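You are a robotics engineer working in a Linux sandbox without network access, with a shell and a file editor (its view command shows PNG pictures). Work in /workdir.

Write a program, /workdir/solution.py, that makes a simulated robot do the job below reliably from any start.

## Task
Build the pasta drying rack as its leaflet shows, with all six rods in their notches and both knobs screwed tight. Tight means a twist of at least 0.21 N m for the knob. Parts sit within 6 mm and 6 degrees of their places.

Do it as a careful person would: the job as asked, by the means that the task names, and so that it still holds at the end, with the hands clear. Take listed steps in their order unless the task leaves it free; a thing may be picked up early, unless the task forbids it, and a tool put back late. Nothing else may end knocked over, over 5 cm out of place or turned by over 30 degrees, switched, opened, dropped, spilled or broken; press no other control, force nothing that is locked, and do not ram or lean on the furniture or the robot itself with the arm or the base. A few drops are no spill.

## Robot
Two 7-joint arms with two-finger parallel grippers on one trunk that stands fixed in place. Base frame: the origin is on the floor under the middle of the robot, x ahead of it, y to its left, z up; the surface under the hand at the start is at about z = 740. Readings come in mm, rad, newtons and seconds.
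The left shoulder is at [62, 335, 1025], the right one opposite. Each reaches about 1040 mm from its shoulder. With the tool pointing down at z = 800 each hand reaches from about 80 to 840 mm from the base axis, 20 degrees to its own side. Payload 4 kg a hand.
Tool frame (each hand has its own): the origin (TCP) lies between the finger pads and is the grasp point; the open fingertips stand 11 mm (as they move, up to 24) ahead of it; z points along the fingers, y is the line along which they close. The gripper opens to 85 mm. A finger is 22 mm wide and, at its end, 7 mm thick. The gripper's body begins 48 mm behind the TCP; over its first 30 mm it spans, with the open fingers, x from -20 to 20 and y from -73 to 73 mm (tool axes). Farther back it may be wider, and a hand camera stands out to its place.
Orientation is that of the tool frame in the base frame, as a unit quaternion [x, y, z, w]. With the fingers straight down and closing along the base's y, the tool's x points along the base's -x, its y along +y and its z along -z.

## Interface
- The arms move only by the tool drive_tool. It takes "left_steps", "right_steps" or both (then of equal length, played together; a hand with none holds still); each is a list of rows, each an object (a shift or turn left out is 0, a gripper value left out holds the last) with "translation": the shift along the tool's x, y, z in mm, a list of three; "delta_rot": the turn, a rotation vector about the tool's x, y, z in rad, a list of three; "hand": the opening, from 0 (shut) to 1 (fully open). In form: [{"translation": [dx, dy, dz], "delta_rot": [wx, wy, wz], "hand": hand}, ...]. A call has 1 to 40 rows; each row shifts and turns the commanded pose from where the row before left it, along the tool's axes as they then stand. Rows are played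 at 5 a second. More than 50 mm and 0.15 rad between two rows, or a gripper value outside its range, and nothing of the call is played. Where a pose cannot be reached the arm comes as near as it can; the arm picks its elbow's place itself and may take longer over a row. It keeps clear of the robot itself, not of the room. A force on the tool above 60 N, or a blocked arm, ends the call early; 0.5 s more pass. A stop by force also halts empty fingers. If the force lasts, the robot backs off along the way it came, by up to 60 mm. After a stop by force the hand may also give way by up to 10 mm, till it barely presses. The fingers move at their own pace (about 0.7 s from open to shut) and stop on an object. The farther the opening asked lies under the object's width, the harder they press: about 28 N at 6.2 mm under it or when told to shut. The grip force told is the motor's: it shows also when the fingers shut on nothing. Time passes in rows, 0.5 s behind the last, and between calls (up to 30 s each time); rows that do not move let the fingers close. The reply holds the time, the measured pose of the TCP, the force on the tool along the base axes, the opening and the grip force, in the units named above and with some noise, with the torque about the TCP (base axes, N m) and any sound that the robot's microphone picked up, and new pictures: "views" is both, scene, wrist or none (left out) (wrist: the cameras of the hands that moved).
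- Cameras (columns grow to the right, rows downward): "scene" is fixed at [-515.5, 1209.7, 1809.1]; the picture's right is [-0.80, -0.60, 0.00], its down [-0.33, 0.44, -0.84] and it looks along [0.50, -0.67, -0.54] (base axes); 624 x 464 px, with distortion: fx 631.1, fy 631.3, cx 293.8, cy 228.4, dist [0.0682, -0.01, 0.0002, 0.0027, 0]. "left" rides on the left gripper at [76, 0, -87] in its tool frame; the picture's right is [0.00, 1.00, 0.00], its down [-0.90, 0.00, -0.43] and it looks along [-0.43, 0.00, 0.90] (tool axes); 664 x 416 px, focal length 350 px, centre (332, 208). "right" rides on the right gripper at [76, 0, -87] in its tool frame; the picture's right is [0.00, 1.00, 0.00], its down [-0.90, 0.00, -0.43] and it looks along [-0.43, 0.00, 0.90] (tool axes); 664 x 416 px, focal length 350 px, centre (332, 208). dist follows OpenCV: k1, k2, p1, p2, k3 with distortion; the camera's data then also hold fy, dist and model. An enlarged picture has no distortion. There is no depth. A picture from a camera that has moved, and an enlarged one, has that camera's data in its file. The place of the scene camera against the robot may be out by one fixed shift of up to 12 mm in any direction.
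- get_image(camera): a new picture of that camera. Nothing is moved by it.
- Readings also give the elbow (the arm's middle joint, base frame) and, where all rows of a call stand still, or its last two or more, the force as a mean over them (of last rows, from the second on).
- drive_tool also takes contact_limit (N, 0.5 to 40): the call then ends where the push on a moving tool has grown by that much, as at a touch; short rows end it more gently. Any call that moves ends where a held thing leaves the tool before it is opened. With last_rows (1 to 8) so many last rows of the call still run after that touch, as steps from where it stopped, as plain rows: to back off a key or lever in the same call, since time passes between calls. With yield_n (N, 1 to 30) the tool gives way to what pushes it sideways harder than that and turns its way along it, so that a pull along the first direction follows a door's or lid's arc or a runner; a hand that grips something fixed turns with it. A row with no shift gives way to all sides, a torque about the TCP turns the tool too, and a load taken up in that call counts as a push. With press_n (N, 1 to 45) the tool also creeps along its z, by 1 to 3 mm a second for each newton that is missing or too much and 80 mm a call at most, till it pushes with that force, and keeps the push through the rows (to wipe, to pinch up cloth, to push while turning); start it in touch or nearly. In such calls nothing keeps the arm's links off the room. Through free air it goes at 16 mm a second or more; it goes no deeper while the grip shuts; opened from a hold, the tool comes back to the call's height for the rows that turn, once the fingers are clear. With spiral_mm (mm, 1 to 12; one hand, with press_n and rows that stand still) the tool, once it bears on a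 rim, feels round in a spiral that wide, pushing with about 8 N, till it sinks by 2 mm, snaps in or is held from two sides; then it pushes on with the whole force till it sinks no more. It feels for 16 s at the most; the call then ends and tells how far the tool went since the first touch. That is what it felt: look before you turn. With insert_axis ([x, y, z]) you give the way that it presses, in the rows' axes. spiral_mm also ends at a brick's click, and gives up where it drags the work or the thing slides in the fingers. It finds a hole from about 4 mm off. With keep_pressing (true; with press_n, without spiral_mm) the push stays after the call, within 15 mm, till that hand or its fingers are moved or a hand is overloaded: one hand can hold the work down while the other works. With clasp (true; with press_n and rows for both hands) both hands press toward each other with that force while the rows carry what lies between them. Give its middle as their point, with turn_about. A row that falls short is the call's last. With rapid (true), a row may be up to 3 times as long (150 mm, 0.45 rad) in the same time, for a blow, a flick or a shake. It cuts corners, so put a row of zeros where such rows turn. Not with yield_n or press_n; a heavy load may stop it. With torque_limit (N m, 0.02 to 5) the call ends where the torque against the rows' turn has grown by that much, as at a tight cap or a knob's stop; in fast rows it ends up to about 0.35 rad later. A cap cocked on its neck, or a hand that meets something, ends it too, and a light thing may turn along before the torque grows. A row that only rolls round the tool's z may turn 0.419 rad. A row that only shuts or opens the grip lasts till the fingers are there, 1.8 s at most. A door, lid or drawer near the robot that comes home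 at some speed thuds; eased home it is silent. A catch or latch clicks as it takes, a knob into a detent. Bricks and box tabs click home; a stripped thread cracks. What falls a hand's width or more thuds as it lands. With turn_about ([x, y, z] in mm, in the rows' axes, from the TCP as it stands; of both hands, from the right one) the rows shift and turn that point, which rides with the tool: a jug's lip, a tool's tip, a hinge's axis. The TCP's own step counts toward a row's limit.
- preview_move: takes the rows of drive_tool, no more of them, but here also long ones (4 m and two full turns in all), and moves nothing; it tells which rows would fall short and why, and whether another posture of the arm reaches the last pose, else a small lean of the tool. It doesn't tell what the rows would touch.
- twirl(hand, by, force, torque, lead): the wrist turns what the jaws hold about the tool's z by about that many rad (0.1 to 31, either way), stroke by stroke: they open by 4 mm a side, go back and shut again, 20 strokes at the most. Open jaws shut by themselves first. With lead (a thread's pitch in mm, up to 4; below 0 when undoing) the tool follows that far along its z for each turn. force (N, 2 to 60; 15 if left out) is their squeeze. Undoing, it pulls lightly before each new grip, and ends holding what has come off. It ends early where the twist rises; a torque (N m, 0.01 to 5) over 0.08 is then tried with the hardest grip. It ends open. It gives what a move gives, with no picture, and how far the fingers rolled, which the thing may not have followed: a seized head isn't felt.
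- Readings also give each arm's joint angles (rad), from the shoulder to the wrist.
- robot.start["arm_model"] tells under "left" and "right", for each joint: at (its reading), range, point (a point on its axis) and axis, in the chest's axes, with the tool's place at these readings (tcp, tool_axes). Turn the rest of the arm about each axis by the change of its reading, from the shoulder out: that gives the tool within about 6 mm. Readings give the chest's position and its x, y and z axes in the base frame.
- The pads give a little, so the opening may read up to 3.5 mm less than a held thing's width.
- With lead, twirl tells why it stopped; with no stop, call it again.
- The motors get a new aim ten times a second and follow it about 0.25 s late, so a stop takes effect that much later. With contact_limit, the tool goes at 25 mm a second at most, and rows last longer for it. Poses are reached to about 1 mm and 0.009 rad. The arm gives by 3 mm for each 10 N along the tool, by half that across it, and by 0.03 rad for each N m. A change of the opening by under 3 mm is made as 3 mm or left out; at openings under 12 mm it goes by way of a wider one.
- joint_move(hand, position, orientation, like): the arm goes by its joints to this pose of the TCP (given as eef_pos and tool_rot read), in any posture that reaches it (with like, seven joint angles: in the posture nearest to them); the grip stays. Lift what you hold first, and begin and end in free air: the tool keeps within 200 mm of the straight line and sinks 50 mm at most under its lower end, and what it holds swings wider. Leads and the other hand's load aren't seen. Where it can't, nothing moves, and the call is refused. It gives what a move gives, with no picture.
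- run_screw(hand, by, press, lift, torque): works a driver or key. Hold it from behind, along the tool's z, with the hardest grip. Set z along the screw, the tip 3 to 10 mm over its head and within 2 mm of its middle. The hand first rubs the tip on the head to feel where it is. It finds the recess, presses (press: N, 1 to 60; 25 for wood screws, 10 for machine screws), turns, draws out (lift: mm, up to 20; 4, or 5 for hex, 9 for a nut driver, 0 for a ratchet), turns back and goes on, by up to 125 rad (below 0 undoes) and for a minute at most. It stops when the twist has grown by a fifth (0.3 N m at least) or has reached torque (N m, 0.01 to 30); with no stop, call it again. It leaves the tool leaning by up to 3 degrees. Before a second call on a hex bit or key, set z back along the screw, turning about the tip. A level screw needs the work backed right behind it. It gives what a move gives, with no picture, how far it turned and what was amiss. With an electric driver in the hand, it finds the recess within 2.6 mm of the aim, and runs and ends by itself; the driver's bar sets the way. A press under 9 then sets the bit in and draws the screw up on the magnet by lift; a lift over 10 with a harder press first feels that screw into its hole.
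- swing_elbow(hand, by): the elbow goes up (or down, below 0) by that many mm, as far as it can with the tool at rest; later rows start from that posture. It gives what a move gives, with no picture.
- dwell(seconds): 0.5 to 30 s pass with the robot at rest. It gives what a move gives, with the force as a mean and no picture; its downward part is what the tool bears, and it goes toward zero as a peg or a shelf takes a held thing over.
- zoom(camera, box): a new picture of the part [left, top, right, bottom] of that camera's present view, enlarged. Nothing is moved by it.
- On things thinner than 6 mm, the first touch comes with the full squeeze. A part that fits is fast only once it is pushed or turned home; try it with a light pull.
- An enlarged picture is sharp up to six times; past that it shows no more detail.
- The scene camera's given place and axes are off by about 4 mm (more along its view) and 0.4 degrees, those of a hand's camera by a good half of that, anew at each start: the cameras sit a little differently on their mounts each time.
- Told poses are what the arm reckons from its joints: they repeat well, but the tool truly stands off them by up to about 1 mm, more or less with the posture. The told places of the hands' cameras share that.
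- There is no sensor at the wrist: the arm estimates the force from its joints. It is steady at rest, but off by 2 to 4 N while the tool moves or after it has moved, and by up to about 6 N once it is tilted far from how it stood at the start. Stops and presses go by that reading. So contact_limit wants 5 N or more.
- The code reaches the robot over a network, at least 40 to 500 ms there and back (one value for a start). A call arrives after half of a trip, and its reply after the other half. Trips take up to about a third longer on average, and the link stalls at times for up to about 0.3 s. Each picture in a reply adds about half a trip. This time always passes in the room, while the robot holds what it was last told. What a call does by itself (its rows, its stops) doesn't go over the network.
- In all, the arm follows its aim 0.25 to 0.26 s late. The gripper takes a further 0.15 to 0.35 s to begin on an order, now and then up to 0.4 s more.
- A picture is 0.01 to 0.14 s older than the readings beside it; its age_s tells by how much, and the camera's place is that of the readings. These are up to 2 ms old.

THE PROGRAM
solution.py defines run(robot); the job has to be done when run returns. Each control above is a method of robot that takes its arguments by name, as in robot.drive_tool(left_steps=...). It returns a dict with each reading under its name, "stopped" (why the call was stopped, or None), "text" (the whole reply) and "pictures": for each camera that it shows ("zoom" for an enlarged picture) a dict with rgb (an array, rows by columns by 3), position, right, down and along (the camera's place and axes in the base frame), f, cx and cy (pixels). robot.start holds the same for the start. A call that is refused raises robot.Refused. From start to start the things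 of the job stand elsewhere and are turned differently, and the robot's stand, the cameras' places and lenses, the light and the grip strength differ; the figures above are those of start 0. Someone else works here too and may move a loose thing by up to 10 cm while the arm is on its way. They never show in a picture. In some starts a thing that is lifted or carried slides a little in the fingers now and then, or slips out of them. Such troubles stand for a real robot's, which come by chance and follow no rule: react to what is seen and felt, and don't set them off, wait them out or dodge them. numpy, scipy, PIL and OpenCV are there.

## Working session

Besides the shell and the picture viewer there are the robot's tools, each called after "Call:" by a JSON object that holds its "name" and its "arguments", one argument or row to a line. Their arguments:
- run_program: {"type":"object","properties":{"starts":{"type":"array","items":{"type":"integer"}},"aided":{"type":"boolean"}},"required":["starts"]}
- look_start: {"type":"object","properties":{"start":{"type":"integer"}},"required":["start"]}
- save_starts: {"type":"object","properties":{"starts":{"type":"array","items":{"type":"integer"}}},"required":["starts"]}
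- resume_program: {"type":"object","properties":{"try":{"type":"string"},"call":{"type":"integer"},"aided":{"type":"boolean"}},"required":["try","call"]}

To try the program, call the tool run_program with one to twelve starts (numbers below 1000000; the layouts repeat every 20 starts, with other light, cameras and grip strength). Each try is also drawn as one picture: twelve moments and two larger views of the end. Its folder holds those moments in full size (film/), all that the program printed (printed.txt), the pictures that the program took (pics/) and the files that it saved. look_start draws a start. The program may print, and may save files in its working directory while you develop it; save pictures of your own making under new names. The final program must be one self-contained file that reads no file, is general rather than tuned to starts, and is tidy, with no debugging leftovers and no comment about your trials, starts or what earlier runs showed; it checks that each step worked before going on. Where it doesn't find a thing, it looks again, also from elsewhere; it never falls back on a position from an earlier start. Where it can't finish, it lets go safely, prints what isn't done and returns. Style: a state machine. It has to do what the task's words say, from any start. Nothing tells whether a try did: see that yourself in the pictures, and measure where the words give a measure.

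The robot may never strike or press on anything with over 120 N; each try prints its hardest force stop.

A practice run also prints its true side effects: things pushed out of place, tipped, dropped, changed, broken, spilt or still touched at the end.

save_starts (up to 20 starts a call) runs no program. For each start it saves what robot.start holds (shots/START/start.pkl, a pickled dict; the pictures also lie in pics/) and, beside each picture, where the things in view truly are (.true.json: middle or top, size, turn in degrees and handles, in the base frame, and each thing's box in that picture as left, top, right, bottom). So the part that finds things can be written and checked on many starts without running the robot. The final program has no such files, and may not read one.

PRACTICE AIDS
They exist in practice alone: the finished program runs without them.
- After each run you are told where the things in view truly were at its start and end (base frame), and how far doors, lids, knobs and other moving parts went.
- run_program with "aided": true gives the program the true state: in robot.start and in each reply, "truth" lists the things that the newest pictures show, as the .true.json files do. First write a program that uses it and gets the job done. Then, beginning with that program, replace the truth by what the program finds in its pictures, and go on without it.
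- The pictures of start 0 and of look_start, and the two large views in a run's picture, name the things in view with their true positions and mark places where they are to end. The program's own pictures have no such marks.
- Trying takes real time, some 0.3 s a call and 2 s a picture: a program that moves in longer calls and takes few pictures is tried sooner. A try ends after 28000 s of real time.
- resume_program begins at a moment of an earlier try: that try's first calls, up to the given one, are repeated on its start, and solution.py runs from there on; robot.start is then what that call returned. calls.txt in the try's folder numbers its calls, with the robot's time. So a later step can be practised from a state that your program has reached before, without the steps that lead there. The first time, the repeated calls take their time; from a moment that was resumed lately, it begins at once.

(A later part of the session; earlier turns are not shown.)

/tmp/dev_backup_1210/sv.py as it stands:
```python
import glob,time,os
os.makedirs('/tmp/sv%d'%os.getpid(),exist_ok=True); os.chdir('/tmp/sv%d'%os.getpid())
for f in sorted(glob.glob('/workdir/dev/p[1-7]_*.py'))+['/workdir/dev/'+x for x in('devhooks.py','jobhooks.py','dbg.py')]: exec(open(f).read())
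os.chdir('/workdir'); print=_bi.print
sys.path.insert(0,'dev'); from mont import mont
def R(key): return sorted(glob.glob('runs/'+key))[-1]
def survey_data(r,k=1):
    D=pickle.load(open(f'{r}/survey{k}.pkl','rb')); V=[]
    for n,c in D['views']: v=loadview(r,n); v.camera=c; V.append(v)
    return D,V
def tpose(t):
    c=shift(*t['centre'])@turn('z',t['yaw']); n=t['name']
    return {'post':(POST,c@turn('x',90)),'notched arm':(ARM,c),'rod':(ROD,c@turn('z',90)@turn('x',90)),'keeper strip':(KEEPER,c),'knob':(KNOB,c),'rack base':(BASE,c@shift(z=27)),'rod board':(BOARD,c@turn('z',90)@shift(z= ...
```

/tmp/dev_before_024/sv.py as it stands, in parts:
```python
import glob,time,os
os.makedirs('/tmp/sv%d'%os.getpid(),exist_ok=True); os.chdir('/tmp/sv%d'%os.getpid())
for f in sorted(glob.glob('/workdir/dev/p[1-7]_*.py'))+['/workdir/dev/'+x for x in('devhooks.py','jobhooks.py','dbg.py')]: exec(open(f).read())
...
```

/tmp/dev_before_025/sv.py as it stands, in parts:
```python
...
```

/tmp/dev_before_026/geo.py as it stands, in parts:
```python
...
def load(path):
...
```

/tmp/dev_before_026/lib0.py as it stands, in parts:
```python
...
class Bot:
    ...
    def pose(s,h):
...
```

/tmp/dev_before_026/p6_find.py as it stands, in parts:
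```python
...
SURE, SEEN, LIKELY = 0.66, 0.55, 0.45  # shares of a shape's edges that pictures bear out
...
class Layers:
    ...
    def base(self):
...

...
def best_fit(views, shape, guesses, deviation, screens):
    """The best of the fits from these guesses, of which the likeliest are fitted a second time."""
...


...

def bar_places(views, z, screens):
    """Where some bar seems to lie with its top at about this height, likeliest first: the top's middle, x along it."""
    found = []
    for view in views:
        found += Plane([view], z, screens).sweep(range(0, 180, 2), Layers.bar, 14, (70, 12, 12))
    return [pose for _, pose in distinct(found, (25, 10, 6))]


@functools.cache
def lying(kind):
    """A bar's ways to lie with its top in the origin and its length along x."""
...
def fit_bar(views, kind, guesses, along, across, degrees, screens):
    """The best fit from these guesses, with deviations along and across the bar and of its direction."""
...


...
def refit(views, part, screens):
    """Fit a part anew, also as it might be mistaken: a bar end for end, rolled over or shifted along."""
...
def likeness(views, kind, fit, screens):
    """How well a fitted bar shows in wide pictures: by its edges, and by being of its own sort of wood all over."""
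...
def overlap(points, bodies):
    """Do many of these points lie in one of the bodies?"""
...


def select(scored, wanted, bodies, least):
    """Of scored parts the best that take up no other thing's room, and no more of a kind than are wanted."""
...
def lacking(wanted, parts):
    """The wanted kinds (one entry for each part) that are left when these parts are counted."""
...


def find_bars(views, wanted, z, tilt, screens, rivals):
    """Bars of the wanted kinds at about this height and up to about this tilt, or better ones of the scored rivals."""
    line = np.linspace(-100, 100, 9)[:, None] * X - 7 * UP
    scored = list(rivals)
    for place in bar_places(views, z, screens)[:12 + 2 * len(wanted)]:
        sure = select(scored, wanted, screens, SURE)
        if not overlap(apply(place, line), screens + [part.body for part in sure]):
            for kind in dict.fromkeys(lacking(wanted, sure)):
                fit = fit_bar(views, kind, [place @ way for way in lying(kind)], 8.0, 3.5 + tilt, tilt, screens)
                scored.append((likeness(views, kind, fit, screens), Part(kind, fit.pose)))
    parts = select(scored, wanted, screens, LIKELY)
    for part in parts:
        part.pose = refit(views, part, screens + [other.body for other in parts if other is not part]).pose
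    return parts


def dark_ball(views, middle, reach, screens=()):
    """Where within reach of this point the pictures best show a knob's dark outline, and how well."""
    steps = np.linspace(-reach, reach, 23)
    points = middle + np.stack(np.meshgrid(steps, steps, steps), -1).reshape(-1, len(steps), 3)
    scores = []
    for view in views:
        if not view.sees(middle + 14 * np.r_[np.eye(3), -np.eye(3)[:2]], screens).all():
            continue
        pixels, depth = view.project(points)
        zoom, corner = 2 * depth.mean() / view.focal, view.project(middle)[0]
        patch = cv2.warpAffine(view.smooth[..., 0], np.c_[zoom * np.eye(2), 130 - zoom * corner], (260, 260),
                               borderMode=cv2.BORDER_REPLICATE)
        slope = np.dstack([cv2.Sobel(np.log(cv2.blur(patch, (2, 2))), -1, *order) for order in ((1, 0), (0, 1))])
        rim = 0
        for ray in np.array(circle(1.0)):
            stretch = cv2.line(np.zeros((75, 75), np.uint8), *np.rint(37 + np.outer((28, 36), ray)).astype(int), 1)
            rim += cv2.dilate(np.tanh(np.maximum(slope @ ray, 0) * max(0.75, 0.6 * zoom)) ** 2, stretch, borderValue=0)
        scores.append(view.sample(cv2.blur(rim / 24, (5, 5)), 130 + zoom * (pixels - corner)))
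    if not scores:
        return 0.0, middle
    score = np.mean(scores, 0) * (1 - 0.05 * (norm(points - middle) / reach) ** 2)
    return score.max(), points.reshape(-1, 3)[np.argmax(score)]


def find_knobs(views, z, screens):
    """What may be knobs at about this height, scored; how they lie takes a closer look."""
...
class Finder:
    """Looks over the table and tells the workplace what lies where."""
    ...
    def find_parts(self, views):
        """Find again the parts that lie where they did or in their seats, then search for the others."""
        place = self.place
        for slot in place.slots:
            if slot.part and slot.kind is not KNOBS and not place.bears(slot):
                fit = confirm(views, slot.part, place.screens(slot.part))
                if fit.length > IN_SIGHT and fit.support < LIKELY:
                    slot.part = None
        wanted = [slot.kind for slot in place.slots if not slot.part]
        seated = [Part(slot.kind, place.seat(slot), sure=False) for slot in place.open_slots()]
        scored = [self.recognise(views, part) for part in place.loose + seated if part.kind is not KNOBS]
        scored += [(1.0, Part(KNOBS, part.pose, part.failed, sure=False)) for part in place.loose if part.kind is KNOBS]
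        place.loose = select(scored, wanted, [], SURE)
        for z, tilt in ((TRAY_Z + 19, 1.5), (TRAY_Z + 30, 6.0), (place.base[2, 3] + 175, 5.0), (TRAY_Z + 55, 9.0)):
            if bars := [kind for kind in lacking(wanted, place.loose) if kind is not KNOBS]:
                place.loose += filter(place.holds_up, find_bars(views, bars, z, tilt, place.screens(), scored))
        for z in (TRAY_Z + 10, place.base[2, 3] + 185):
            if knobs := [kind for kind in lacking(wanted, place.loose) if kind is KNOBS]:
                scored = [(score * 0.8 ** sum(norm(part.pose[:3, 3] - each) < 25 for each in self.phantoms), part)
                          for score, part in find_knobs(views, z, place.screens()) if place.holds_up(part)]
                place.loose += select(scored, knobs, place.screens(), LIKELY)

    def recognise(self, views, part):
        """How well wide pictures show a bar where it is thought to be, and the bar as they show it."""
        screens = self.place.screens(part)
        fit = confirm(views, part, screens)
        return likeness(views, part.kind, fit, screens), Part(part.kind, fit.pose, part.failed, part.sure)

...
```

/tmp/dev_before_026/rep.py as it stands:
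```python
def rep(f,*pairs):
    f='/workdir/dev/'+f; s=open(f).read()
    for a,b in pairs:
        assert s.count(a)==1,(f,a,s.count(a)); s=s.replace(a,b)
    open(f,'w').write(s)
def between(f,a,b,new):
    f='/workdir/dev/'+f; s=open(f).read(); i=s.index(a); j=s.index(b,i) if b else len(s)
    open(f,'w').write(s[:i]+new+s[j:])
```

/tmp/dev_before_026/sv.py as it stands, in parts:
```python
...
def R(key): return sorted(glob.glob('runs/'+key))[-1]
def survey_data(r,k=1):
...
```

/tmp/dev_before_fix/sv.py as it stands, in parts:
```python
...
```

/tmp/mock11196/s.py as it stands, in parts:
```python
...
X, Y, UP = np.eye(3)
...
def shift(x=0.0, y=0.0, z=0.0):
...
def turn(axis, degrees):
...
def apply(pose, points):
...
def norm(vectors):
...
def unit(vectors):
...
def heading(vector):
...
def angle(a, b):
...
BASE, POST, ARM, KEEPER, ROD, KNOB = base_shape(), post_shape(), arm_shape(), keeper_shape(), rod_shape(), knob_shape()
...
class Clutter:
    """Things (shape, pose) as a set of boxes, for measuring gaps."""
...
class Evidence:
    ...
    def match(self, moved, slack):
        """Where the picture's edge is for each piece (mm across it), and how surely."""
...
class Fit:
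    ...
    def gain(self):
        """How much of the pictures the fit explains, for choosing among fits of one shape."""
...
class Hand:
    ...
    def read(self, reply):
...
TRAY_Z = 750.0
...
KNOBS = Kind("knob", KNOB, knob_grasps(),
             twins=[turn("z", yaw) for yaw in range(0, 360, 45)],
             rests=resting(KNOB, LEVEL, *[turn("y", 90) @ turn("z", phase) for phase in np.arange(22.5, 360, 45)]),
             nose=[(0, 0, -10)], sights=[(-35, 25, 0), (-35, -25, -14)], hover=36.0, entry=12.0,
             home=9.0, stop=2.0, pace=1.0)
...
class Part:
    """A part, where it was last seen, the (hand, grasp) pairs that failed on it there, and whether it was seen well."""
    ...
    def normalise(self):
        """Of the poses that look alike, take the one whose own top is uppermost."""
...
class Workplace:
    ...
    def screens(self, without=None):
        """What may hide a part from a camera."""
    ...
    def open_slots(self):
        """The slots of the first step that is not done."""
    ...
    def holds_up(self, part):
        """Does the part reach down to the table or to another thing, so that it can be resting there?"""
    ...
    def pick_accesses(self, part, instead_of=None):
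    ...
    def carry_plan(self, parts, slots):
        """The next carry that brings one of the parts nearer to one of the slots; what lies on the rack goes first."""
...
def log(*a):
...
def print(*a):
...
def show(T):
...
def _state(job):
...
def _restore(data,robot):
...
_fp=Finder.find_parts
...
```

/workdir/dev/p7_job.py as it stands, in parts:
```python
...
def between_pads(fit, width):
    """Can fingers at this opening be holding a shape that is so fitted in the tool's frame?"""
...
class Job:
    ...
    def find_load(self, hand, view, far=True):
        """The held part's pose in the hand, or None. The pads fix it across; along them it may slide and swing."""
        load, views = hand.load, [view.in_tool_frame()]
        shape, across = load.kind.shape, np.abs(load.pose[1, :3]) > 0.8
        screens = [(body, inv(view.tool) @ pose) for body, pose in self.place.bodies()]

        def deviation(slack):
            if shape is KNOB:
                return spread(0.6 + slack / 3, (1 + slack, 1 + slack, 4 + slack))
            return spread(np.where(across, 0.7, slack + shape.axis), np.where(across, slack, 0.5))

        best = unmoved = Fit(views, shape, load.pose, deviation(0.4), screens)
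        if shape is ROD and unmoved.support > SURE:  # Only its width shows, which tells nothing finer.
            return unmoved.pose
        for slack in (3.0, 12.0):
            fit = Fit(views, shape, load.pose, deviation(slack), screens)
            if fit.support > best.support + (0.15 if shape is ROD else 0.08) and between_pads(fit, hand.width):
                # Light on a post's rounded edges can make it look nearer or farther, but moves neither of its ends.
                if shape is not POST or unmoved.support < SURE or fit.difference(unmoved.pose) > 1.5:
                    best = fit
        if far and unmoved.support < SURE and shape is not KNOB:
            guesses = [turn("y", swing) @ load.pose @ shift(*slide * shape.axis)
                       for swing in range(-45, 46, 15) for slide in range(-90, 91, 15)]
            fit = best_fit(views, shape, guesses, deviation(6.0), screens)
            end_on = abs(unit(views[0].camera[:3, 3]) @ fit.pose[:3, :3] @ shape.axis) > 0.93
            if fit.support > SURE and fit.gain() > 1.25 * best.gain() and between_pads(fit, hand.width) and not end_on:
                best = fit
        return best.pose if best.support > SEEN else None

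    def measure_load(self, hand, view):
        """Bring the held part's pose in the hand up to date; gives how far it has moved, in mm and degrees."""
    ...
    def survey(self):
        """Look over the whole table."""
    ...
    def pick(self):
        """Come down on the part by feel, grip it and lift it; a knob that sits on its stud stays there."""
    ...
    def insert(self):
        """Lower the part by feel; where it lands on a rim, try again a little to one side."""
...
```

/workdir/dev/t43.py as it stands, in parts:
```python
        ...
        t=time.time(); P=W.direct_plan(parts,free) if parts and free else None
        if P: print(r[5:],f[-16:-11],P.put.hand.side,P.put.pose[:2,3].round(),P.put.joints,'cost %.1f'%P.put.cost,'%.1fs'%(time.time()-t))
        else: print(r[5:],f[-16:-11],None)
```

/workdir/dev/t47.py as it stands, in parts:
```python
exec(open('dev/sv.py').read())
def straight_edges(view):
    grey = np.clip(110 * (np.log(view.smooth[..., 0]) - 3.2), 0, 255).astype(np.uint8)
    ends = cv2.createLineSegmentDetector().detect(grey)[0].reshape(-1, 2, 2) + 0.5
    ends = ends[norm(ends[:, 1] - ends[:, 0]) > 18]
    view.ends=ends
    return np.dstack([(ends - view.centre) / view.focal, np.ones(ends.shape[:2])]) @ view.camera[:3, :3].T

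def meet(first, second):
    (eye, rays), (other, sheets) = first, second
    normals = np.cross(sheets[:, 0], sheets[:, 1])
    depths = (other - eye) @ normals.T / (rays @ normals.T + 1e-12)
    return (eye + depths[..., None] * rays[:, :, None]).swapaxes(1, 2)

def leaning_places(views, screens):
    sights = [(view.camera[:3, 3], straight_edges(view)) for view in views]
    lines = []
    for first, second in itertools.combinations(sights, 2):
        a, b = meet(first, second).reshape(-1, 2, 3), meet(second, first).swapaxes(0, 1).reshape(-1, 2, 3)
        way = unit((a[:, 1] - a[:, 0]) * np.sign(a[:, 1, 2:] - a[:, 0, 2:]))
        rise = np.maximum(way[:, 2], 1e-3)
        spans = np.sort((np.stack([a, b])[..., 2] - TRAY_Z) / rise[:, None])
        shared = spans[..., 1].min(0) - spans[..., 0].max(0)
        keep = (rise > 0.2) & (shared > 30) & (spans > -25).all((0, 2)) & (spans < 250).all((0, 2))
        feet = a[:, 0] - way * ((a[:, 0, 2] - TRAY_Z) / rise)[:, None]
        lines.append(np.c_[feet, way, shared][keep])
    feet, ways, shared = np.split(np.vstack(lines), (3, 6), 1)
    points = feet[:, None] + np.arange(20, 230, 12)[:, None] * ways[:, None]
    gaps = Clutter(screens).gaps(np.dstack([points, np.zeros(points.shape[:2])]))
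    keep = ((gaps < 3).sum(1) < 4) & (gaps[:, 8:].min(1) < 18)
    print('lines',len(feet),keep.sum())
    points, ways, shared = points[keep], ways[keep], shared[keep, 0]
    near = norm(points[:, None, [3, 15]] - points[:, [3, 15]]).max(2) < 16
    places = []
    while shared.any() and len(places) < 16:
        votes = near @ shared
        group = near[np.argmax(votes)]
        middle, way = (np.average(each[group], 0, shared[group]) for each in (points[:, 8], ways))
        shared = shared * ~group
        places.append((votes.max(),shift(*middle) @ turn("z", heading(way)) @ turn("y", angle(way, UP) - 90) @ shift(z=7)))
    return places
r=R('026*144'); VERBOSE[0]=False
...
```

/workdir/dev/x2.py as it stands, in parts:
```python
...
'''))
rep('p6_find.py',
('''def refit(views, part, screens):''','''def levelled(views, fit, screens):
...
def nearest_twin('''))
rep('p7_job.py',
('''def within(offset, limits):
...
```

View /tmp/m.png

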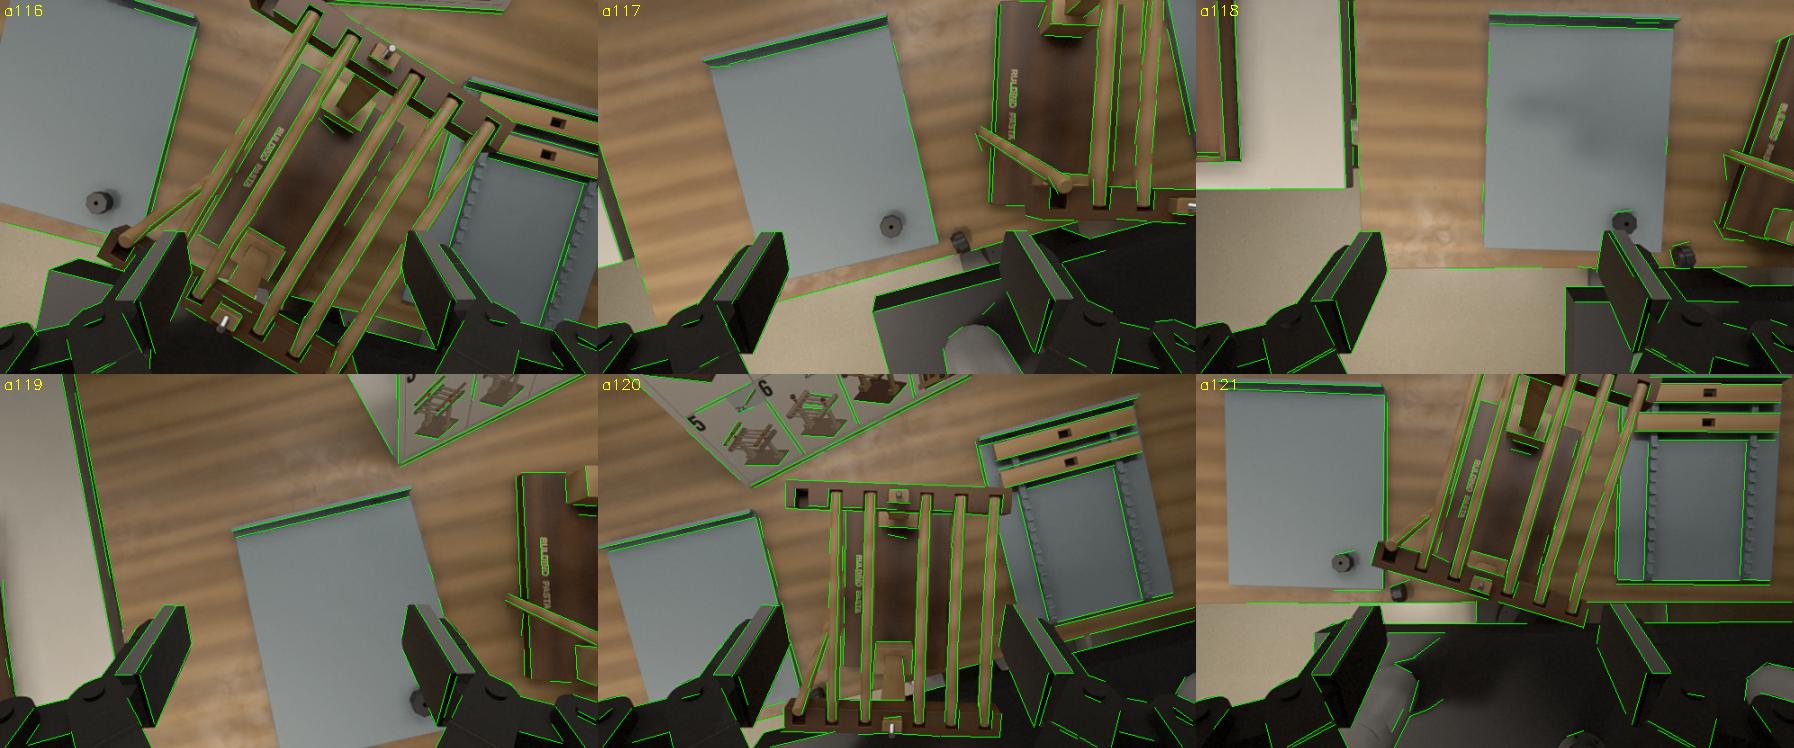

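```bash
cd /workdir; for r in runs/0[12]*; do [ -f $r/log.txt ] && grep -E "best (rod|keeper) \[[0-9]+, [0-9]+(, [0-9]+)?\] \[[-0-9.]+, [-0-9.]+, (7[45][0-9]|7[7-9][0-9]|8[0-9][0-9]|9[0-3][0-9])\." $r/log.txt | sed "s|^|${r#runs/} |" ; done | sed -E 's/ d \[.*\] sup/ sup/' | cut -c1-150 | awk '{k=$1; c[k]++; if (c[k]<=4) print}' | tail -70; ls runs/02[456]*/survey[2-9].pkl | wc -l
```

```text
018_start42 1144.4    best rod [96, 97] [472.3, -223.2, 771.8] [177.8, 6.5, 89.1] sup 0.66 len 671
020_start54 1151.2    best keeper [127, 128] [515.6, -176.9, 757.4] [6.7, -13.8, 0.1] sup 0.80 len 1127
020_start54 1157.2    best keeper [129, 130] [515.2, -177.1, 757.8] [6.8, -12.2, 0.1] sup 0.79 len 1088
020_start55  960.8    best keeper [117, 118] [537.2, -151.9, 759.5] [3.6, -11.2, -0.0] sup 0.82 len 1060
021_start63 1651.5    best rod [183, 184] [382.6, -159.6, 774.6] [179.3, 2.8, 89.6] sup 0.66 len 723
021_start63 1890.4    best rod [206, 207] [381.2, -174.2, 773.7] [179.2, -2.4, 89.9] sup 0.78 len 531
024_start103  928.2    best keeper [120, 121] [506.8, -163.6, 759.6] [-1.1, -11.5, 0.2] sup 0.81 len 1094
026_start143 1097.8    best keeper [130, 131, 132] [235.2, -153.2, 753.1] [-1.0, 19.4, -0.0] sup 0.44 len 2256
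026_start143 1097.8    best keeper [130, 131, 132] [235.8, -150.9, 753.8] [-1.0, 0.2, -0.1] sup 0.41 len 1827
026_start143 1205.5    best keeper [142, 143] [249.3, -173.6, 771.3] [-0.9, -4.5, 0.2] sup 0.51 len 1091
026_start143 1205.5    best keeper [142, 143] [249.4, -173.0, 770.8] [-0.9, -2.2, 0.2] sup 0.50 len 1086
026_start144 1503.9    best rod [170, 171] [220.7, 185.5, 742.6] [-179.5, 0.3, 91.0] sup 0.44 len 906
42
```

```bash
cd /workdir; export OMP_NUM_THREADS=1; python3 - <<'EOF'
import sys; sys.path.insert(0,'dev')
from rep import *
rep('p6_find.py',
("""@functools.cache
def lying(kind):""",'''def straight_edges(view):
    """The camera's place, and the rays from it to both ends of each straight edge in its picture."""
    grey = np.clip(110 * (np.log(view.smooth[..., 0]) - 3.2), 0, 255).astype(np.uint8)
    ends = cv2.createLineSegmentDetector().detect(grey)[0].reshape(-1, 2, 2) + 0.5
    ends = (ends[norm(ends[:, 1] - ends[:, 0]) > 18] - view.centre) / view.focal
    return view.camera[:3, 3], np.dstack([ends, np.ones(ends.shape[:2])]) @ view.camera[:3, :3].T


def edge_ends(first, second):
    """Where the ends of each edge of one picture lie if it is the same line as each edge of another."""
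    (eye, rays), (other_eye, other_rays) = first, second
    normals = np.cross(other_rays[:, 0], other_rays[:, 1])
    depths = (other_eye - eye) @ normals.T / (rays @ normals.T + 1e-12)
    return (eye + depths[..., None] * rays[:, :, None]).swapaxes(1, 2)


def leaning_places(views, screens):
    """Like bar_places, for a bar that stands on the table and leans on one of the screens."""
    lines = []
    for first, second in itertools.combinations(map(straight_edges, views), 2):
        ends = np.reshape([edge_ends(first, second), edge_ends(second, first).swapaxes(0, 1)], (2, -1, 2, 3))
        ways = ends[0, :, 1] - ends[0, :, 0]
        ways = unit(ways * np.sign(ways[:, 2:]))
        spans = (ends[..., 2] - TRAY_Z) / np.maximum(ways[:, 2:], 1e-3)
        shared = spans.max(2).min(0) - spans.min(2).max(0)
        fitting = (ways[:, 2] > 0.2) & (shared > 30) & (np.abs(spans - 112) < 138).all((0, 2))
        lines.append(np.c_[ends[0, :, 0] - spans[0, :, :1] * ways, ways, shared][fitting])
    lines = np.vstack([np.empty((0, 7)), *lines])
    points = lines[:, None, :3] + np.arange(16, 230, 12)[:, None] * lines[:, None, 3:6]
    gaps = Clutter(screens).gaps(np.dstack([points, np.zeros(points.shape[:2])]))
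    leaning = ((gaps < 3).sum(1) < 4) & (gaps[:, 8:].min(1) < 22)
    points, shared, places = points[leaning], lines[leaning, 6], []
    alike = norm(points[:, None, [3, 15]] - points[:, [3, 15]]).max(2) < 16
    while shared.any() and len(places) < 4:
        group = alike[np.argmax(alike @ shared)]
        line = np.average(points, 0, shared * group)
        shared, way = shared * ~group, line[-1] - line[0]
        places.append(shift(*line[8]) @ turn("z", heading(way)) @ turn("y", angle(way, UP) - 90) @ shift(z=7))
    return places


@functools.cache
def lying(kind):'''),
("""def bar_places(views, z, screens):""","""def bar_places(z, views, screens):"""))
between('p6_find.py','def find_bars(','def dark_ball(','''def find_bars(views, wanted, places, tilt, screens, rivals):
    """Scored bars of the wanted kinds at these places, give or take a tilt, unless scored rivals are surely there."""
    line = np.linspace(-100, 100, 9)[:, None] * X - 7 * UP
    scored = []
    for place in places[:12 + 2 * len(wanted)]:
        sure = select(rivals + scored, wanted, screens, SURE)
        if not overlap(apply(place, line), screens + [part.body for part in sure]):
            for kind in dict.fromkeys(lacking(wanted, sure)):
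                fit = fit_bar(views, kind, [place @ way for way in lying(kind)], 8.0, 3.5 + tilt, tilt, screens)
                scored.append((likeness(views, kind, fit, screens), Part(kind, fit.pose)))
    return scored


''')
between('p6_find.py','        for z, tilt in ((TRAY_Z + 19, 1.5)','    def recognise(','''        self.search_bars(views, [kind for kind in wanted if kind is not KNOBS], scored)
        for z in (TRAY_Z + 10, place.base[2, 3] + 185):
            if knobs := [kind for kind in lacking(wanted, place.loose) if kind is KNOBS]:
                scored = [(score * self.credit(part), part)
                          for score, part in find_knobs(views, z, place.screens()) if place.holds_up(part)]
                place.loose += select(scored, knobs, place.screens(), LIKELY)

    def search_bars(self, views, wanted, scored):
        """Search ever less likely places for the bars that are lacking. Once the parts may have been disturbed,
        a doubtful find doesn't end the search, and it is to be looked at closely before use."""
        place = self.place
        levels = (TRAY_Z + 19, 1.5), (place.base[2, 3] + 175, 5.0), (TRAY_Z + 30, 6.0), (TRAY_Z + 55, 9.0)
        searches = [(functools.partial(bar_places, z), tilt) for z, tilt in levels] + [(leaning_places, 3.0)]
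        for find_places, tilt in searches:
            if bars := lacking(wanted, place.loose):
                scored += find_bars(views, bars, find_places(views, place.screens()), tilt, place.screens(), scored)
                scored = [(score, part) for score, part in scored if score > LIKELY and place.holds_up(part)]
                self.adopt(views, select(scored, bars, place.screens(), LIKELY if self.surveys == 1 else SURE))
        scored = [(score * self.credit(part), replace(part, sure=False)) for score, part in scored]
        self.adopt(views, select(scored, lacking(wanted, place.loose), place.screens(), 0.0))

    def adopt(self, views, bars):
        """Count these bars among the loose parts, each fitted anew beside the others."""
        self.place.loose += bars
        for bar in bars:
            bar.pose = refit(views, bar, self.place.screens(bar)).pose

    def credit(self, part):
        """The share of its score that a find keeps where a close look has shown nothing before."""
        return 0.8 ** sum(norm(part.pose[:3, 3] - each) < 30 for each in self.phantoms)

''')
rep('p7_job.py',
("""        if far and unmoved.support < SURE and shape is not KNOB:
            guesses = [turn("y", swing) @ load.pose @ shift(*slide * shape.axis)
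                       for swing in range(-45, 46, 15) for slide in range(-90, 91, 15)]
            fit = best_fit(views, shape, guesses, deviation(6.0), screens)
            end_on = abs(unit(views[0].camera[:3, 3]) @ fit.pose[:3, :3] @ shape.axis) > 0.93
            if fit.support > SURE and fit.gain() > 1.25 * best.gain() and between_pads(fit, hand.width) and not end_on:
                best = fit
""","""        if far and unmoved.support < SURE and shape is not KNOB:
            slides = (0,) if shape is ROD else range(-90, 91, 15)
            guesses = [turn("y", swing) @ load.pose @ shift(*slide * shape.axis)
                       for swing in range(-45, 46, 15) for slide in slides]
            fit = best_fit(views, shape, guesses, deviation(6.0), screens)
            end_on = abs(unit(views[0].camera[:3, 3]) @ fit.pose[:3, :3] @ shape.axis) > 0.93
            better = fit.support > SURE and fit.gain() > (1.9 if shape is ROD else 1.25) * best.gain()
            if better and between_pads(fit, hand.width) and not end_on:
                best = fit
"""),
("""        if shape is ROD and unmoved.support > SURE:  # Only its width shows, which tells nothing finer.
""","""        if shape is ROD and unmoved.support > SURE:  # Only its width shows, not its ends, which tells nothing finer.
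"""))
EOF
awk 'length>120{print FILENAME": "FNR}' dev/p*_*.py
cat > dev/t48.py <<'EOF'
import sys
exec(open('dev/sv.py').read())
import re
VERBOSE[0]=False
fs=sorted(glob.glob('runs/02[456]*/survey[2-9].pkl'))[int(sys.argv[1])::2]
for f in fs:
    r,k=os.path.dirname(f),int(f[-5]); D,V=survey_data(r,k); W=_restore(D['state'],None)
    F=Finder(W); F.surveys=k; t=time.time(); _fp(F,V)
    L=open(r+'/log.txt').read().split('\n'); i=[n for n,l in enumerate(L) if 'FOUND' in l][k-1]; old=[]
    for l in L[i+1:]:
        m=re.match(r'\s*[\d.]+\s{6,}([a-z ]+) \[([-\d.]+), ([-\d.]+), ([-\d.]+)\]',l)
        if not m: break
        old.append((m[1],np.array(m.groups()[1:],float)))
    new=[(p.kind.name,p.pose[:3,3],p.sure) for p in W.loose]
    diff=['+%s %s'%(n,p.round()) for n,p,s in new if not any(n==o and norm(p-q)<3 for o,q in old)]+['-%s %s'%(o,q.round()) for o,q in old if not any(n==o and norm(p-q)<3 for n,p,s in new)]
    print(r[5:],k,'%.0fs (was %s)'%(time.time()-t,L[i].split()[2]),len(new),diff,'unsure',[n for n,p,s in new if not s and n!='knob'],flush=True)
EOF
(python3 dev/t48.py 0 > /tmp/t48_0.txt 2>&1 &) ; timeout 570 python3 dev/t48.py 1 > /tmp/t48_1.txt 2>&1; cat /tmp/t48_*.txt
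```

```text
024_start103 2 137s (was 35s) 4 [] unsure ['keeper strip', 'keeper strip']
024_start107 2 46s (was 37s) 13 [] unsure []
024_start93 2 146s (was 48s) 12 [] unsure ['rod', 'rod', 'keeper strip', 'keeper strip']
024_start96 2 0s (was 0s) 0 [] unsure []
025_start109 3 2s (was 2s) 1 [] unsure []
025_start113 2 0s (was 0s) 1 [] unsure []
025_start114 2 130s (was 59s) 12 [] unsure ['rod', 'keeper strip']
025_start116 2 0s (was 1s) 1 [] unsure []
025_start118 2 26s (was 29s) 14 [] unsure []
024_start104 2 45s (was 35s) 13 [] unsure []
024_start107 3 3s (was 2s) 1 [] unsure []
024_start93 3 146s (was 49s) 11 [] unsure ['keeper strip', 'keeper strip']
025_start109 2 36s (was 32s) 3 [] unsure []
025_start109 4 0s (was 0s) 0 [] unsure []
025_start113 3 2s (was 2s) 1 [] unsure []
025_start114 3 2s (was 2s) 1 [] unsure []
025_start116 3 3s (was 2s) 1 [] unsure []
025_start123 2 43s (was 50s) 12 [] unsure []
025_start124 3 116s (was 40s) 5 [] unsure ['keeper strip', 'keeper strip', 'rod']
025_start124 5 128s (was 41s) 5 [] unsure ['keeper strip', 'keeper strip', 'rod']
```

```bash
cd /workdir; pgrep -af t48; cat /tmp/t48_*.txt; sed -n '/def find_parts/,/def recognise/p' dev/p6_find.py
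```

```text
024_start103 2 137s (was 35s) 4 [] unsure ['keeper strip', 'keeper strip']
024_start107 2 46s (was 37s) 13 [] unsure []
024_start93 2 146s (was 48s) 12 [] unsure ['rod', 'rod', 'keeper strip', 'keeper strip']
024_start96 2 0s (was 0s) 0 [] unsure []
025_start109 3 2s (was 2s) 1 [] unsure []
025_start113 2 0s (was 0s) 1 [] unsure []
025_start114 2 130s (was 59s) 12 [] unsure ['rod', 'keeper strip']
025_start116 2 0s (was 1s) 1 [] unsure []
025_start118 2 26s (was 29s) 14 [] unsure []
025_start124 2 138s (was 68s) 5 [] unsure ['keeper strip', 'rod']
025_start124 4 125s (was 37s) 5 [] unsure ['keeper strip', 'rod', 'keeper strip']
025_start124 6 122s (was 42s) 5 [] unsure ['keeper strip', 'rod', 'keeper strip']
026_start129 2 0s (was 1s) 1 [] unsure []
026_start133 2 1s (was 1s) 1 [] unsure []
026_start134 2 37s (was 40s) 11 [] unsure []
026_start143 2 41s (was 39s) 3 ['+keeper strip [438. 208. 964.]', '-keeper strip [ 235. -163.  751.]'] unsure []
026_start143 4 41s (was 38s) 3 ['+keeper strip [438. 208. 964.]', '-keeper strip [ 240. -158.  767.]'] unsure []
026_start143 6 45s (was 34s) 3 ['+keeper strip [437. 208. 964.]', '-keeper strip [ 238. -172.  760.]'] unsure []
026_start144 2 98s (was 122s) 5 ['+rod [348. 246. 855.]'] unsure ['rod']
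026_start144 4 114s (was 92s) 5 ['+rod [348. 247. 854.]'] unsure ['keeper strip', 'rod']
026_start144 6 116s (was 124s) 5 ['+rod [348. 246. 856.]'] unsure ['keeper strip', 'rod']
024_start104 2 45s (was 35s) 13 [] unsure []
024_start107 3 3s (was 2s) 1 [] unsure []
024_start93 3 146s (was 49s) 11 [] unsure ['keeper strip', 'keeper strip']
025_start109 2 36s (was 32s) 3 [] unsure []
025_start109 4 0s (was 0s) 0 [] unsure []
025_start113 3 2s (was 2s) 1 [] unsure []
025_start114 3 2s (was 2s) 1 [] unsure []
025_start116 3 3s (was 2s) 1 [] unsure []
025_start123 2 43s (was 50s) 12 [] unsure []
025_start124 3 116s (was 40s) 5 [] unsure ['keeper strip', 'keeper strip', 'rod']
025_start124 5 128s (was 41s) 5 [] unsure ['keeper strip', 'keeper strip', 'rod']
    def find_parts(self, views):
        """Find again the parts that lie where they did or in their seats, then search for the others."""
        place = self.place
        for slot in place.slots:
            if slot.part and slot.kind is not KNOBS and not place.bears(slot):
                fit = confirm(views, slot.part, place.screens(slot.part))
                if fit.length > IN_SIGHT and fit.support < LIKELY:
                    slot.part = None
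        wanted = [slot.kind for slot in place.slots if not slot.part]
        seated = [Part(slot.kind, place.seat(slot), sure=False) for slot in place.open_slots()]
        scored = [self.recognise(views, part) for part in place.loose + seated if part.kind is not KNOBS]
        scored += [(1.0, Part(KNOBS, part.pose, part.failed, sure=False)) for part in place.loose if part.kind is KNOBS]
        place.loose = select(scored, wanted, [], SURE)
        self.search_bars(views, [kind for kind in wanted if kind is not KNOBS], scored)
        for z in (TRAY_Z + 10, place.base[2, 3] + 185):
            if knobs := [kind for kind in lacking(wanted, place.loose) if kind is KNOBS]:
                scored = [(score * self.credit(part), part)
                          for score, part in find_knobs(views, z, place.screens()) if place.holds_up(part)]
                place.loose += select(scored, knobs, place.screens(), LIKELY)

    def search_bars(self, views, wanted, scored):
        """Search ever less likely places for the bars that are lacking. Once the parts may have been disturbed,
        a doubtful find doesn't end the search, and it is to be looked at closely before use."""
        place = self.place
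        levels = (TRAY_Z + 19, 1.5), (place.base[2, 3] + 175, 5.0), (TRAY_Z + 30, 6.0), (TRAY_Z + 55, 9.0)
        searches = [(functools.partial(bar_places, z), tilt) for z, tilt in levels] + [(leaning_places, 3.0)]
        for find_places, tilt in searches:
            if bars := lacking(wanted, place.loose):
                scored += find_bars(views, bars, find_places(views, place.screens()), tilt, place.screens(), scored)
                scored = [(score, part) for score, part in scored if score > LIKELY and place.holds_up(part)]
                self.adopt(views, select(scored, bars, place.screens(), LIKELY if self.surveys == 1 else SURE))
        scored = [(score * self.credit(part), replace(part, sure=False)) for score, part in scored]
        self.adopt(views, select(scored, lacking(wanted, place.loose), place.screens(), 0.0))

    def adopt(self, views, bars):
        """Count these bars among the loose parts, each fitted anew beside the others."""
        self.place.loose += bars
        for bar in bars:
            bar.pose = refit(views, bar, self.place.screens(bar)).pose

    def credit(self, part):
        """The share of its score that a find keeps where a close look has shown nothing before."""
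        return 0.8 ** sum(norm(part.pose[:3, 3] - each) < 30 for each in self.phantoms)

    def recognise(self, views, part):
```

```bash
cd /workdir; export OMP_NUM_THREADS=1; cat > dev/t49.py <<'EOF'
import sys
exec(open('dev/sv.py').read())
VERBOSE[0]=False
r=R(sys.argv[1]); D,V=survey_data(r,2); W=_restore(D['state'],None)
F=Finder(W); F.surveys=2; _fp(F,V)
slots=W.open_slots(); kind=slots[0].kind; parts=[p for p in W.loose if p.kind is kind]
for p in parts: p.normalise(); print(show(p.pose),p.sure)
pickle.dump(_state(W),open('/tmp/w_%s.pkl'%sys.argv[1][-3:],'wb'))
for (h,g),a in W.pick_accesses(parts[0]).items(): print('pick',h.side,kind.grasps.index(g),show(a.pose@g.tool),'door',a.door,'cost %.1f'%a.cost,a.joints)
P=W.carry_plan(parts,slots)
print(P and (P.pick.hand.side,kind.grasps.index(P.pick.grasp),show(P.put.pose),P.slot is not None))
EOF
(timeout 500 python3 dev/t49.py '026*143' > /tmp/t49a.txt 2>&1 &); timeout 500 python3 dev/t49.py '026*144'; cat /tmp/t49a.txt
```

```text
[348.13, 246.41, 855.33] [-101.57, 0.0, 16.58] False
None
[437.77, 208.48, 963.53] [-84.27, -0.11, -0.16] True
pick left 0 [426.24, 207.36, 981.2] [5.79, -29.84, 179.87] door [ 0.  0. 70.] cost 2.6 [ 1.96  0.26  1.62  2.23 -0.04  0.46 -0.46]
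pick left 1 [426.24, 207.36, 981.2] [-174.21, 29.84, -179.87] door [ 0.  0. 70.] cost 2.6 [-0.81  0.26 -1.62  2.23  0.97  0.81  1.62]
pick left 2 [429.9, 207.73, 981.17] [5.77, -19.84, 179.88] door [ 0.  0. 70.] cost 1.8 [ 1.62  0.27  1.4   2.07 -0.22  0.7  -0.23]
pick left 3 [429.9, 207.73, 981.17] [-174.23, 19.84, -179.88] door [ 0.  0. 70.] cost 1.9 [-0.7   0.27 -1.4   2.07  0.68  0.87  1.98]
pick left 4 [433.79, 208.12, 980.35] [5.75, -9.84, 179.89] door [ 0.  0. 70.] cost 1.5 [ 1.26  0.31  1.12  1.91 -0.29  0.94 -0.13]
pick left 5 [433.79, 208.12, 980.35] [-174.25, 9.84, -179.89] door [ 0.  0. 70.] cost 1.6 [-0.5   0.31 -1.12  1.91  0.46  1.    2.23]
pick left 6 [437.81, 208.52, 978.79] [5.73, 0.16, 179.89] door [ 0.  0. 70.] cost 1.3 [-0.07  0.31 -0.5   1.76  0.16  1.12 -0.58]
pick left 7 [437.81, 208.52, 978.79] [-174.27, -0.16, -179.89] door [ 0.  0. 70.] cost 1.3 [-0.07  0.31 -0.5   1.76  0.16  1.12  2.57]
pick left 8 [441.83, 208.92, 980.33] [5.71, 10.16, 179.89] door [ 0.  0. 70.] cost 1.7 [ 0.26  0.4   0.    1.59 -0.07  1.32 -0.34]
pick left 9 [441.83, 208.92, 980.33] [-174.29, -10.16, -179.89] door [ 0.  0. 70.] cost 1.8 [-0.21  0.47 -0.71  1.59  0.21  1.34  2.52]
pick left 10 [445.73, 209.31, 981.12] [5.69, 20.16, 179.88] door [ 0.  0. 70.] cost 2.6 [ 0.03  0.54 -0.31  1.42  0.01  1.52 -0.42]
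pick left 11 [445.73, 209.31, 981.12] [-174.31, -20.16, -179.88] door [ 0.  0. 70.] cost 2.7 [-0.13  0.58 -0.59  1.42  0.14  1.53  2.59]
pick left 12 [449.38, 209.68, 981.14] [5.66, 30.16, 179.87] door [ 0.  0. 70.] cost 3.9 [ 0.05  0.67 -0.26  1.26 -0.04  1.72 -0.39]
pick left 13 [449.38, 209.68, 981.14] [-174.34, -30.16, -179.87] door [ 0.  0. 70.] cost 4.1 [-0.08  0.71 -0.51  1.26  0.08  1.72  2.63]
pick left 14 [426.25, 207.37, 985.4] [5.79, -29.84, 179.87] door [ 0.  0. 70.] cost 3.4 [ 1.99  0.26  1.65  2.22 -0.04  0.48 -0.46]
pick left 15 [426.25, 207.37, 985.4] [-174.21, 29.84, -179.87] door [ 0.  0. 70.] cost 3.5 [-0.84  0.26 -1.65  2.22  0.96  0.82  1.63]
pick left 16 [429.91, 207.74, 985.37] [5.77, -19.84, 179.88] door [ 0.  0. 70.] cost 2.7 [ 1.64  0.27  1.42  2.06 -0.21  0.72 -0.24]
pick left 17 [429.91, 207.74, 985.37] [-174.23, 19.84, -179.88] door [ 0.  0. 70.] cost 2.7 [-0.72  0.27 -1.42  2.06  0.67  0.88  1.99]
pick left 18 [433.8, 208.13, 984.55] [5.75, -9.84, 179.89] door [ 0.  0. 70.] cost 2.3 [ 1.27  0.31  1.13  1.9  -0.28  0.95 -0.13]
pick left 19 [433.8, 208.13, 984.55] [-174.25, 9.84, -179.89] door [ 0.  0. 70.] cost 2.3 [-0.52  0.31 -1.13  1.9   0.45  1.01  2.24]
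pick left 20 [437.82, 208.52, 982.99] [5.73, 0.16, 179.89] door [ 0.  0. 70.] cost 2.0 [-0.08  0.3  -0.5   1.75  0.16  1.13 -0.57]
pick left 21 [437.82, 208.52, 982.99] [-174.27, -0.16, -179.89] door [ 0.  0. 70.] cost 2.1 [-0.08  0.3  -0.5   1.75  0.16  1.13  2.57]
pick left 22 [441.84, 208.93, 984.53] [5.71, 10.16, 179.89] door [ 0.  0. 70.] cost 2.4 [ 0.26  0.39  0.    1.58 -0.07  1.33 -0.34]
pick left 23 [441.84, 208.93, 984.53] [-174.29, -10.16, -179.89] door [ 0.  0. 70.] cost 2.5 [-0.21  0.47 -0.71  1.58  0.21  1.35  2.52]
pick left 24 [445.74, 209.32, 985.32] [5.69, 20.16, 179.88] door [ 0.  0. 70.] cost 3.2 [ 0.03  0.54 -0.31  1.42  0.01  1.53 -0.43]
pick left 25 [445.74, 209.32, 985.32] [-174.31, -20.16, -179.88] door [ 0.  0. 70.] cost 3.4 [-0.13  0.58 -0.59  1.42  0.13  1.54  2.59]
pick left 26 [449.39, 209.69, 985.34] [5.66, 30.16, 179.87] door [ 0.  0. 70.] cost 4.6 [ 0.05  0.67 -0.26  1.25 -0.04  1.73 -0.39]
pick left 27 [449.39, 209.69, 985.34] [-174.34, -30.16, -179.87] door [ 0.  0. 70.] cost 4.7 [-0.08  0.7  -0.51  1.25  0.08  1.73  2.63]
pick left 28 [426.26, 207.37, 987.2] [5.79, -29.84, 179.87] door [ 0.  0. 70.] cost 3.8 [ 2.    0.26  1.66  2.21 -0.04  0.48 -0.46]
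pick left 29 [426.26, 207.37, 987.2] [-174.21, 29.84, -179.87] door [ 0.  0. 70.] cost 3.9 [-0.85  0.26 -1.66  2.21  0.95  0.83  1.64]
pick left 30 [429.91, 207.74, 987.17] [5.77, -19.84, 179.88] door [ 0.  0. 70.] cost 3.1 [ 1.65  0.27  1.43  2.06 -0.21  0.73 -0.24]
pick left 31 [429.91, 207.74, 987.17] [-174.23, 19.84, -179.88] door [ 0.  0. 70.] cost 3.1 [-0.73  0.27 -1.43  2.06  0.66  0.89  1.99]
pick left 32 [433.81, 208.13, 986.35] [5.75, -9.84, 179.89] door [ 0.  0. 70.] cost 2.7 [ 1.27  0.3   1.13  1.9  -0.28  0.96 -0.13]
pick left 33 [433.81, 208.13, 986.35] [-174.25, 9.84, -179.89] door [ 0.  0. 70.] cost 2.7 [-0.52  0.3  -1.13  1.9   0.45  1.01  2.24]
pick left 34 [437.82, 208.53, 984.79] [5.73, 0.16, 179.89] door [ 0.  0. 70.] cost 2.4 [-0.08  0.3  -0.5   1.74  0.16  1.14 -0.57]
pick left 35 [437.82, 208.53, 984.79] [-174.27, -0.16, -179.89] door [ 0.  0. 70.] cost 2.4 [-0.08  0.3  -0.5   1.74  0.16  1.14  2.57]
pick left 36 [441.84, 208.94, 986.33] [5.71, 10.16, 179.89] door [ 0.  0. 70.] cost 2.7 [ 0.26  0.39 -0.    1.58 -0.07  1.34 -0.34]
pick left 37 [441.84, 208.94, 986.33] [-174.29, -10.16, -179.89] door [ 0.  0. 70.] cost 2.8 [-0.21  0.47 -0.71  1.58  0.21  1.36  2.52]
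pick left 38 [445.74, 209.33, 987.12] [5.69, 20.16, 179.88] door [ 0.  0. 70.] cost 3.5 [ 0.03  0.54 -0.31  1.41  0.01  1.54 -0.43]
pick left 39 [445.74, 209.33, 987.12] [-174.31, -20.16, -179.88] door [ 0.  0. 70.] cost 3.7 [-0.13  0.58 -0.59  1.41  0.13  1.55  2.59]
pick left 40 [449.4, 209.69, 987.14] [5.66, 30.16, 179.87] door [ 0.  0. 70.] cost 4.9 [ 0.05  0.67 -0.26  1.25 -0.04  1.73 -0.39]
pick left 41 [449.4, 209.69, 987.14] [-174.34, -30.16, -179.87] door [ 0.  0. 70.] cost 5.1 [-0.08  0.7  -0.51  1.25  0.07  1.73  2.63]
pick right 0 [426.24, 207.36, 981.2] [5.79, -29.84, 179.87] door [ 0.  0. 70.] cost 2.0 [ 1.18  0.69 -0.    1.21  0.53  1.05 -1.31]
pick right 1 [426.24, 207.36, 981.2] [-174.21, 29.84, -179.87] door [ 0.  0. 70.] cost 2.0 [ 1.18  0.69 -0.    1.21  0.53  1.05  1.83]
pick right 2 [429.9, 207.73, 981.17] [5.77, -19.84, 179.88] door [ 0.  0. 70.] cost 1.7 [ 1.11  0.74  0.    1.04  0.31  1.19 -1.1 ]
pick right 3 [429.9, 207.73, 981.17] [-174.23, 19.84, -179.88] door [ 0.  0. 70.] cost 1.7 [1.11 0.74 0.   1.04 0.31 1.19 2.05]
pick right 4 [433.79, 208.12, 980.35] [5.75, -9.84, 179.89] door [ 0.  0. 70.] cost 1.6 [ 1.03  0.83 -0.    0.82  0.14  1.39 -0.95]
pick right 5 [433.79, 208.12, 980.35] [-174.25, 9.84, -179.89] door [ 0.  0. 70.] cost 1.6 [ 1.03  0.83 -0.    0.82  0.14  1.39  2.19]
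pick right 14 [426.25, 207.37, 985.4] [5.79, -29.84, 179.87] door [ 0.  0. 70.] cost 2.9 [ 1.18  0.68  0.    1.2   0.53  1.06 -1.3 ]
pick right 15 [426.25, 207.37, 985.4] [-174.21, 29.84, -179.87] door [ 0.  0. 70.] cost 2.9 [1.18 0.68 0.   1.2  0.53 1.06 1.84]
pick right 16 [429.91, 207.74, 985.37] [5.77, -19.84, 179.88] door [ 0.  0. 70.] cost 2.5 [ 1.11  0.74 -0.    1.03  0.31  1.21 -1.09]
pick right 17 [429.91, 207.74, 985.37] [-174.23, 19.84, -179.88] door [ 0.  0. 70.] cost 2.5 [ 1.11  0.74 -0.    1.03  0.31  1.21  2.05]
pick right 18 [433.8, 208.13, 984.55] [5.75, -9.84, 179.89] door [ 0.  0. 70.] cost 2.4 [ 1.03  0.82 -0.    0.81  0.14  1.4  -0.95]
pick right 19 [433.8, 208.13, 984.55] [-174.25, 9.84, -179.89] door [ 0.  0. 70.] cost 2.4 [ 1.03  0.82 -0.    0.81  0.14  1.4   2.2 ]
pick right 28 [426.26, 207.37, 987.2] [5.79, -29.84, 179.87] door [ 0.  0. 70.] cost 3.3 [ 1.18  0.68  0.    1.2   0.53  1.06 -1.3 ]
pick right 29 [426.26, 207.37, 987.2] [-174.21, 29.84, -179.87] door [ 0.  0. 70.] cost 3.3 [1.18 0.68 0.   1.2  0.53 1.06 1.84]
pick right 30 [429.91, 207.74, 987.17] [5.77, -19.84, 179.88] door [ 0.  0. 70.] cost 2.9 [ 1.11  0.73 -0.    1.02  0.31  1.21 -1.09]
pick right 31 [429.91, 207.74, 987.17] [-174.23, 19.84, -179.88] door [ 0.  0. 70.] cost 2.9 [ 1.11  0.73 -0.    1.02  0.31  1.21  2.05]
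pick right 32 [433.81, 208.13, 986.35] [5.75, -9.84, 179.89] door [ 0.  0. 70.] cost 2.8 [ 1.03  0.82  0.    0.81  0.14  1.41 -0.94]
pick right 33 [433.81, 208.13, 986.35] [-174.25, 9.84, -179.89] door [ 0.  0. 70.] cost 2.8 [1.03 0.82 0.   0.81 0.14 1.41 2.2 ]
('left', 6, '[424.3, 256.73, 965.0] [-83.94, 0.0, 0.0]', True)
```

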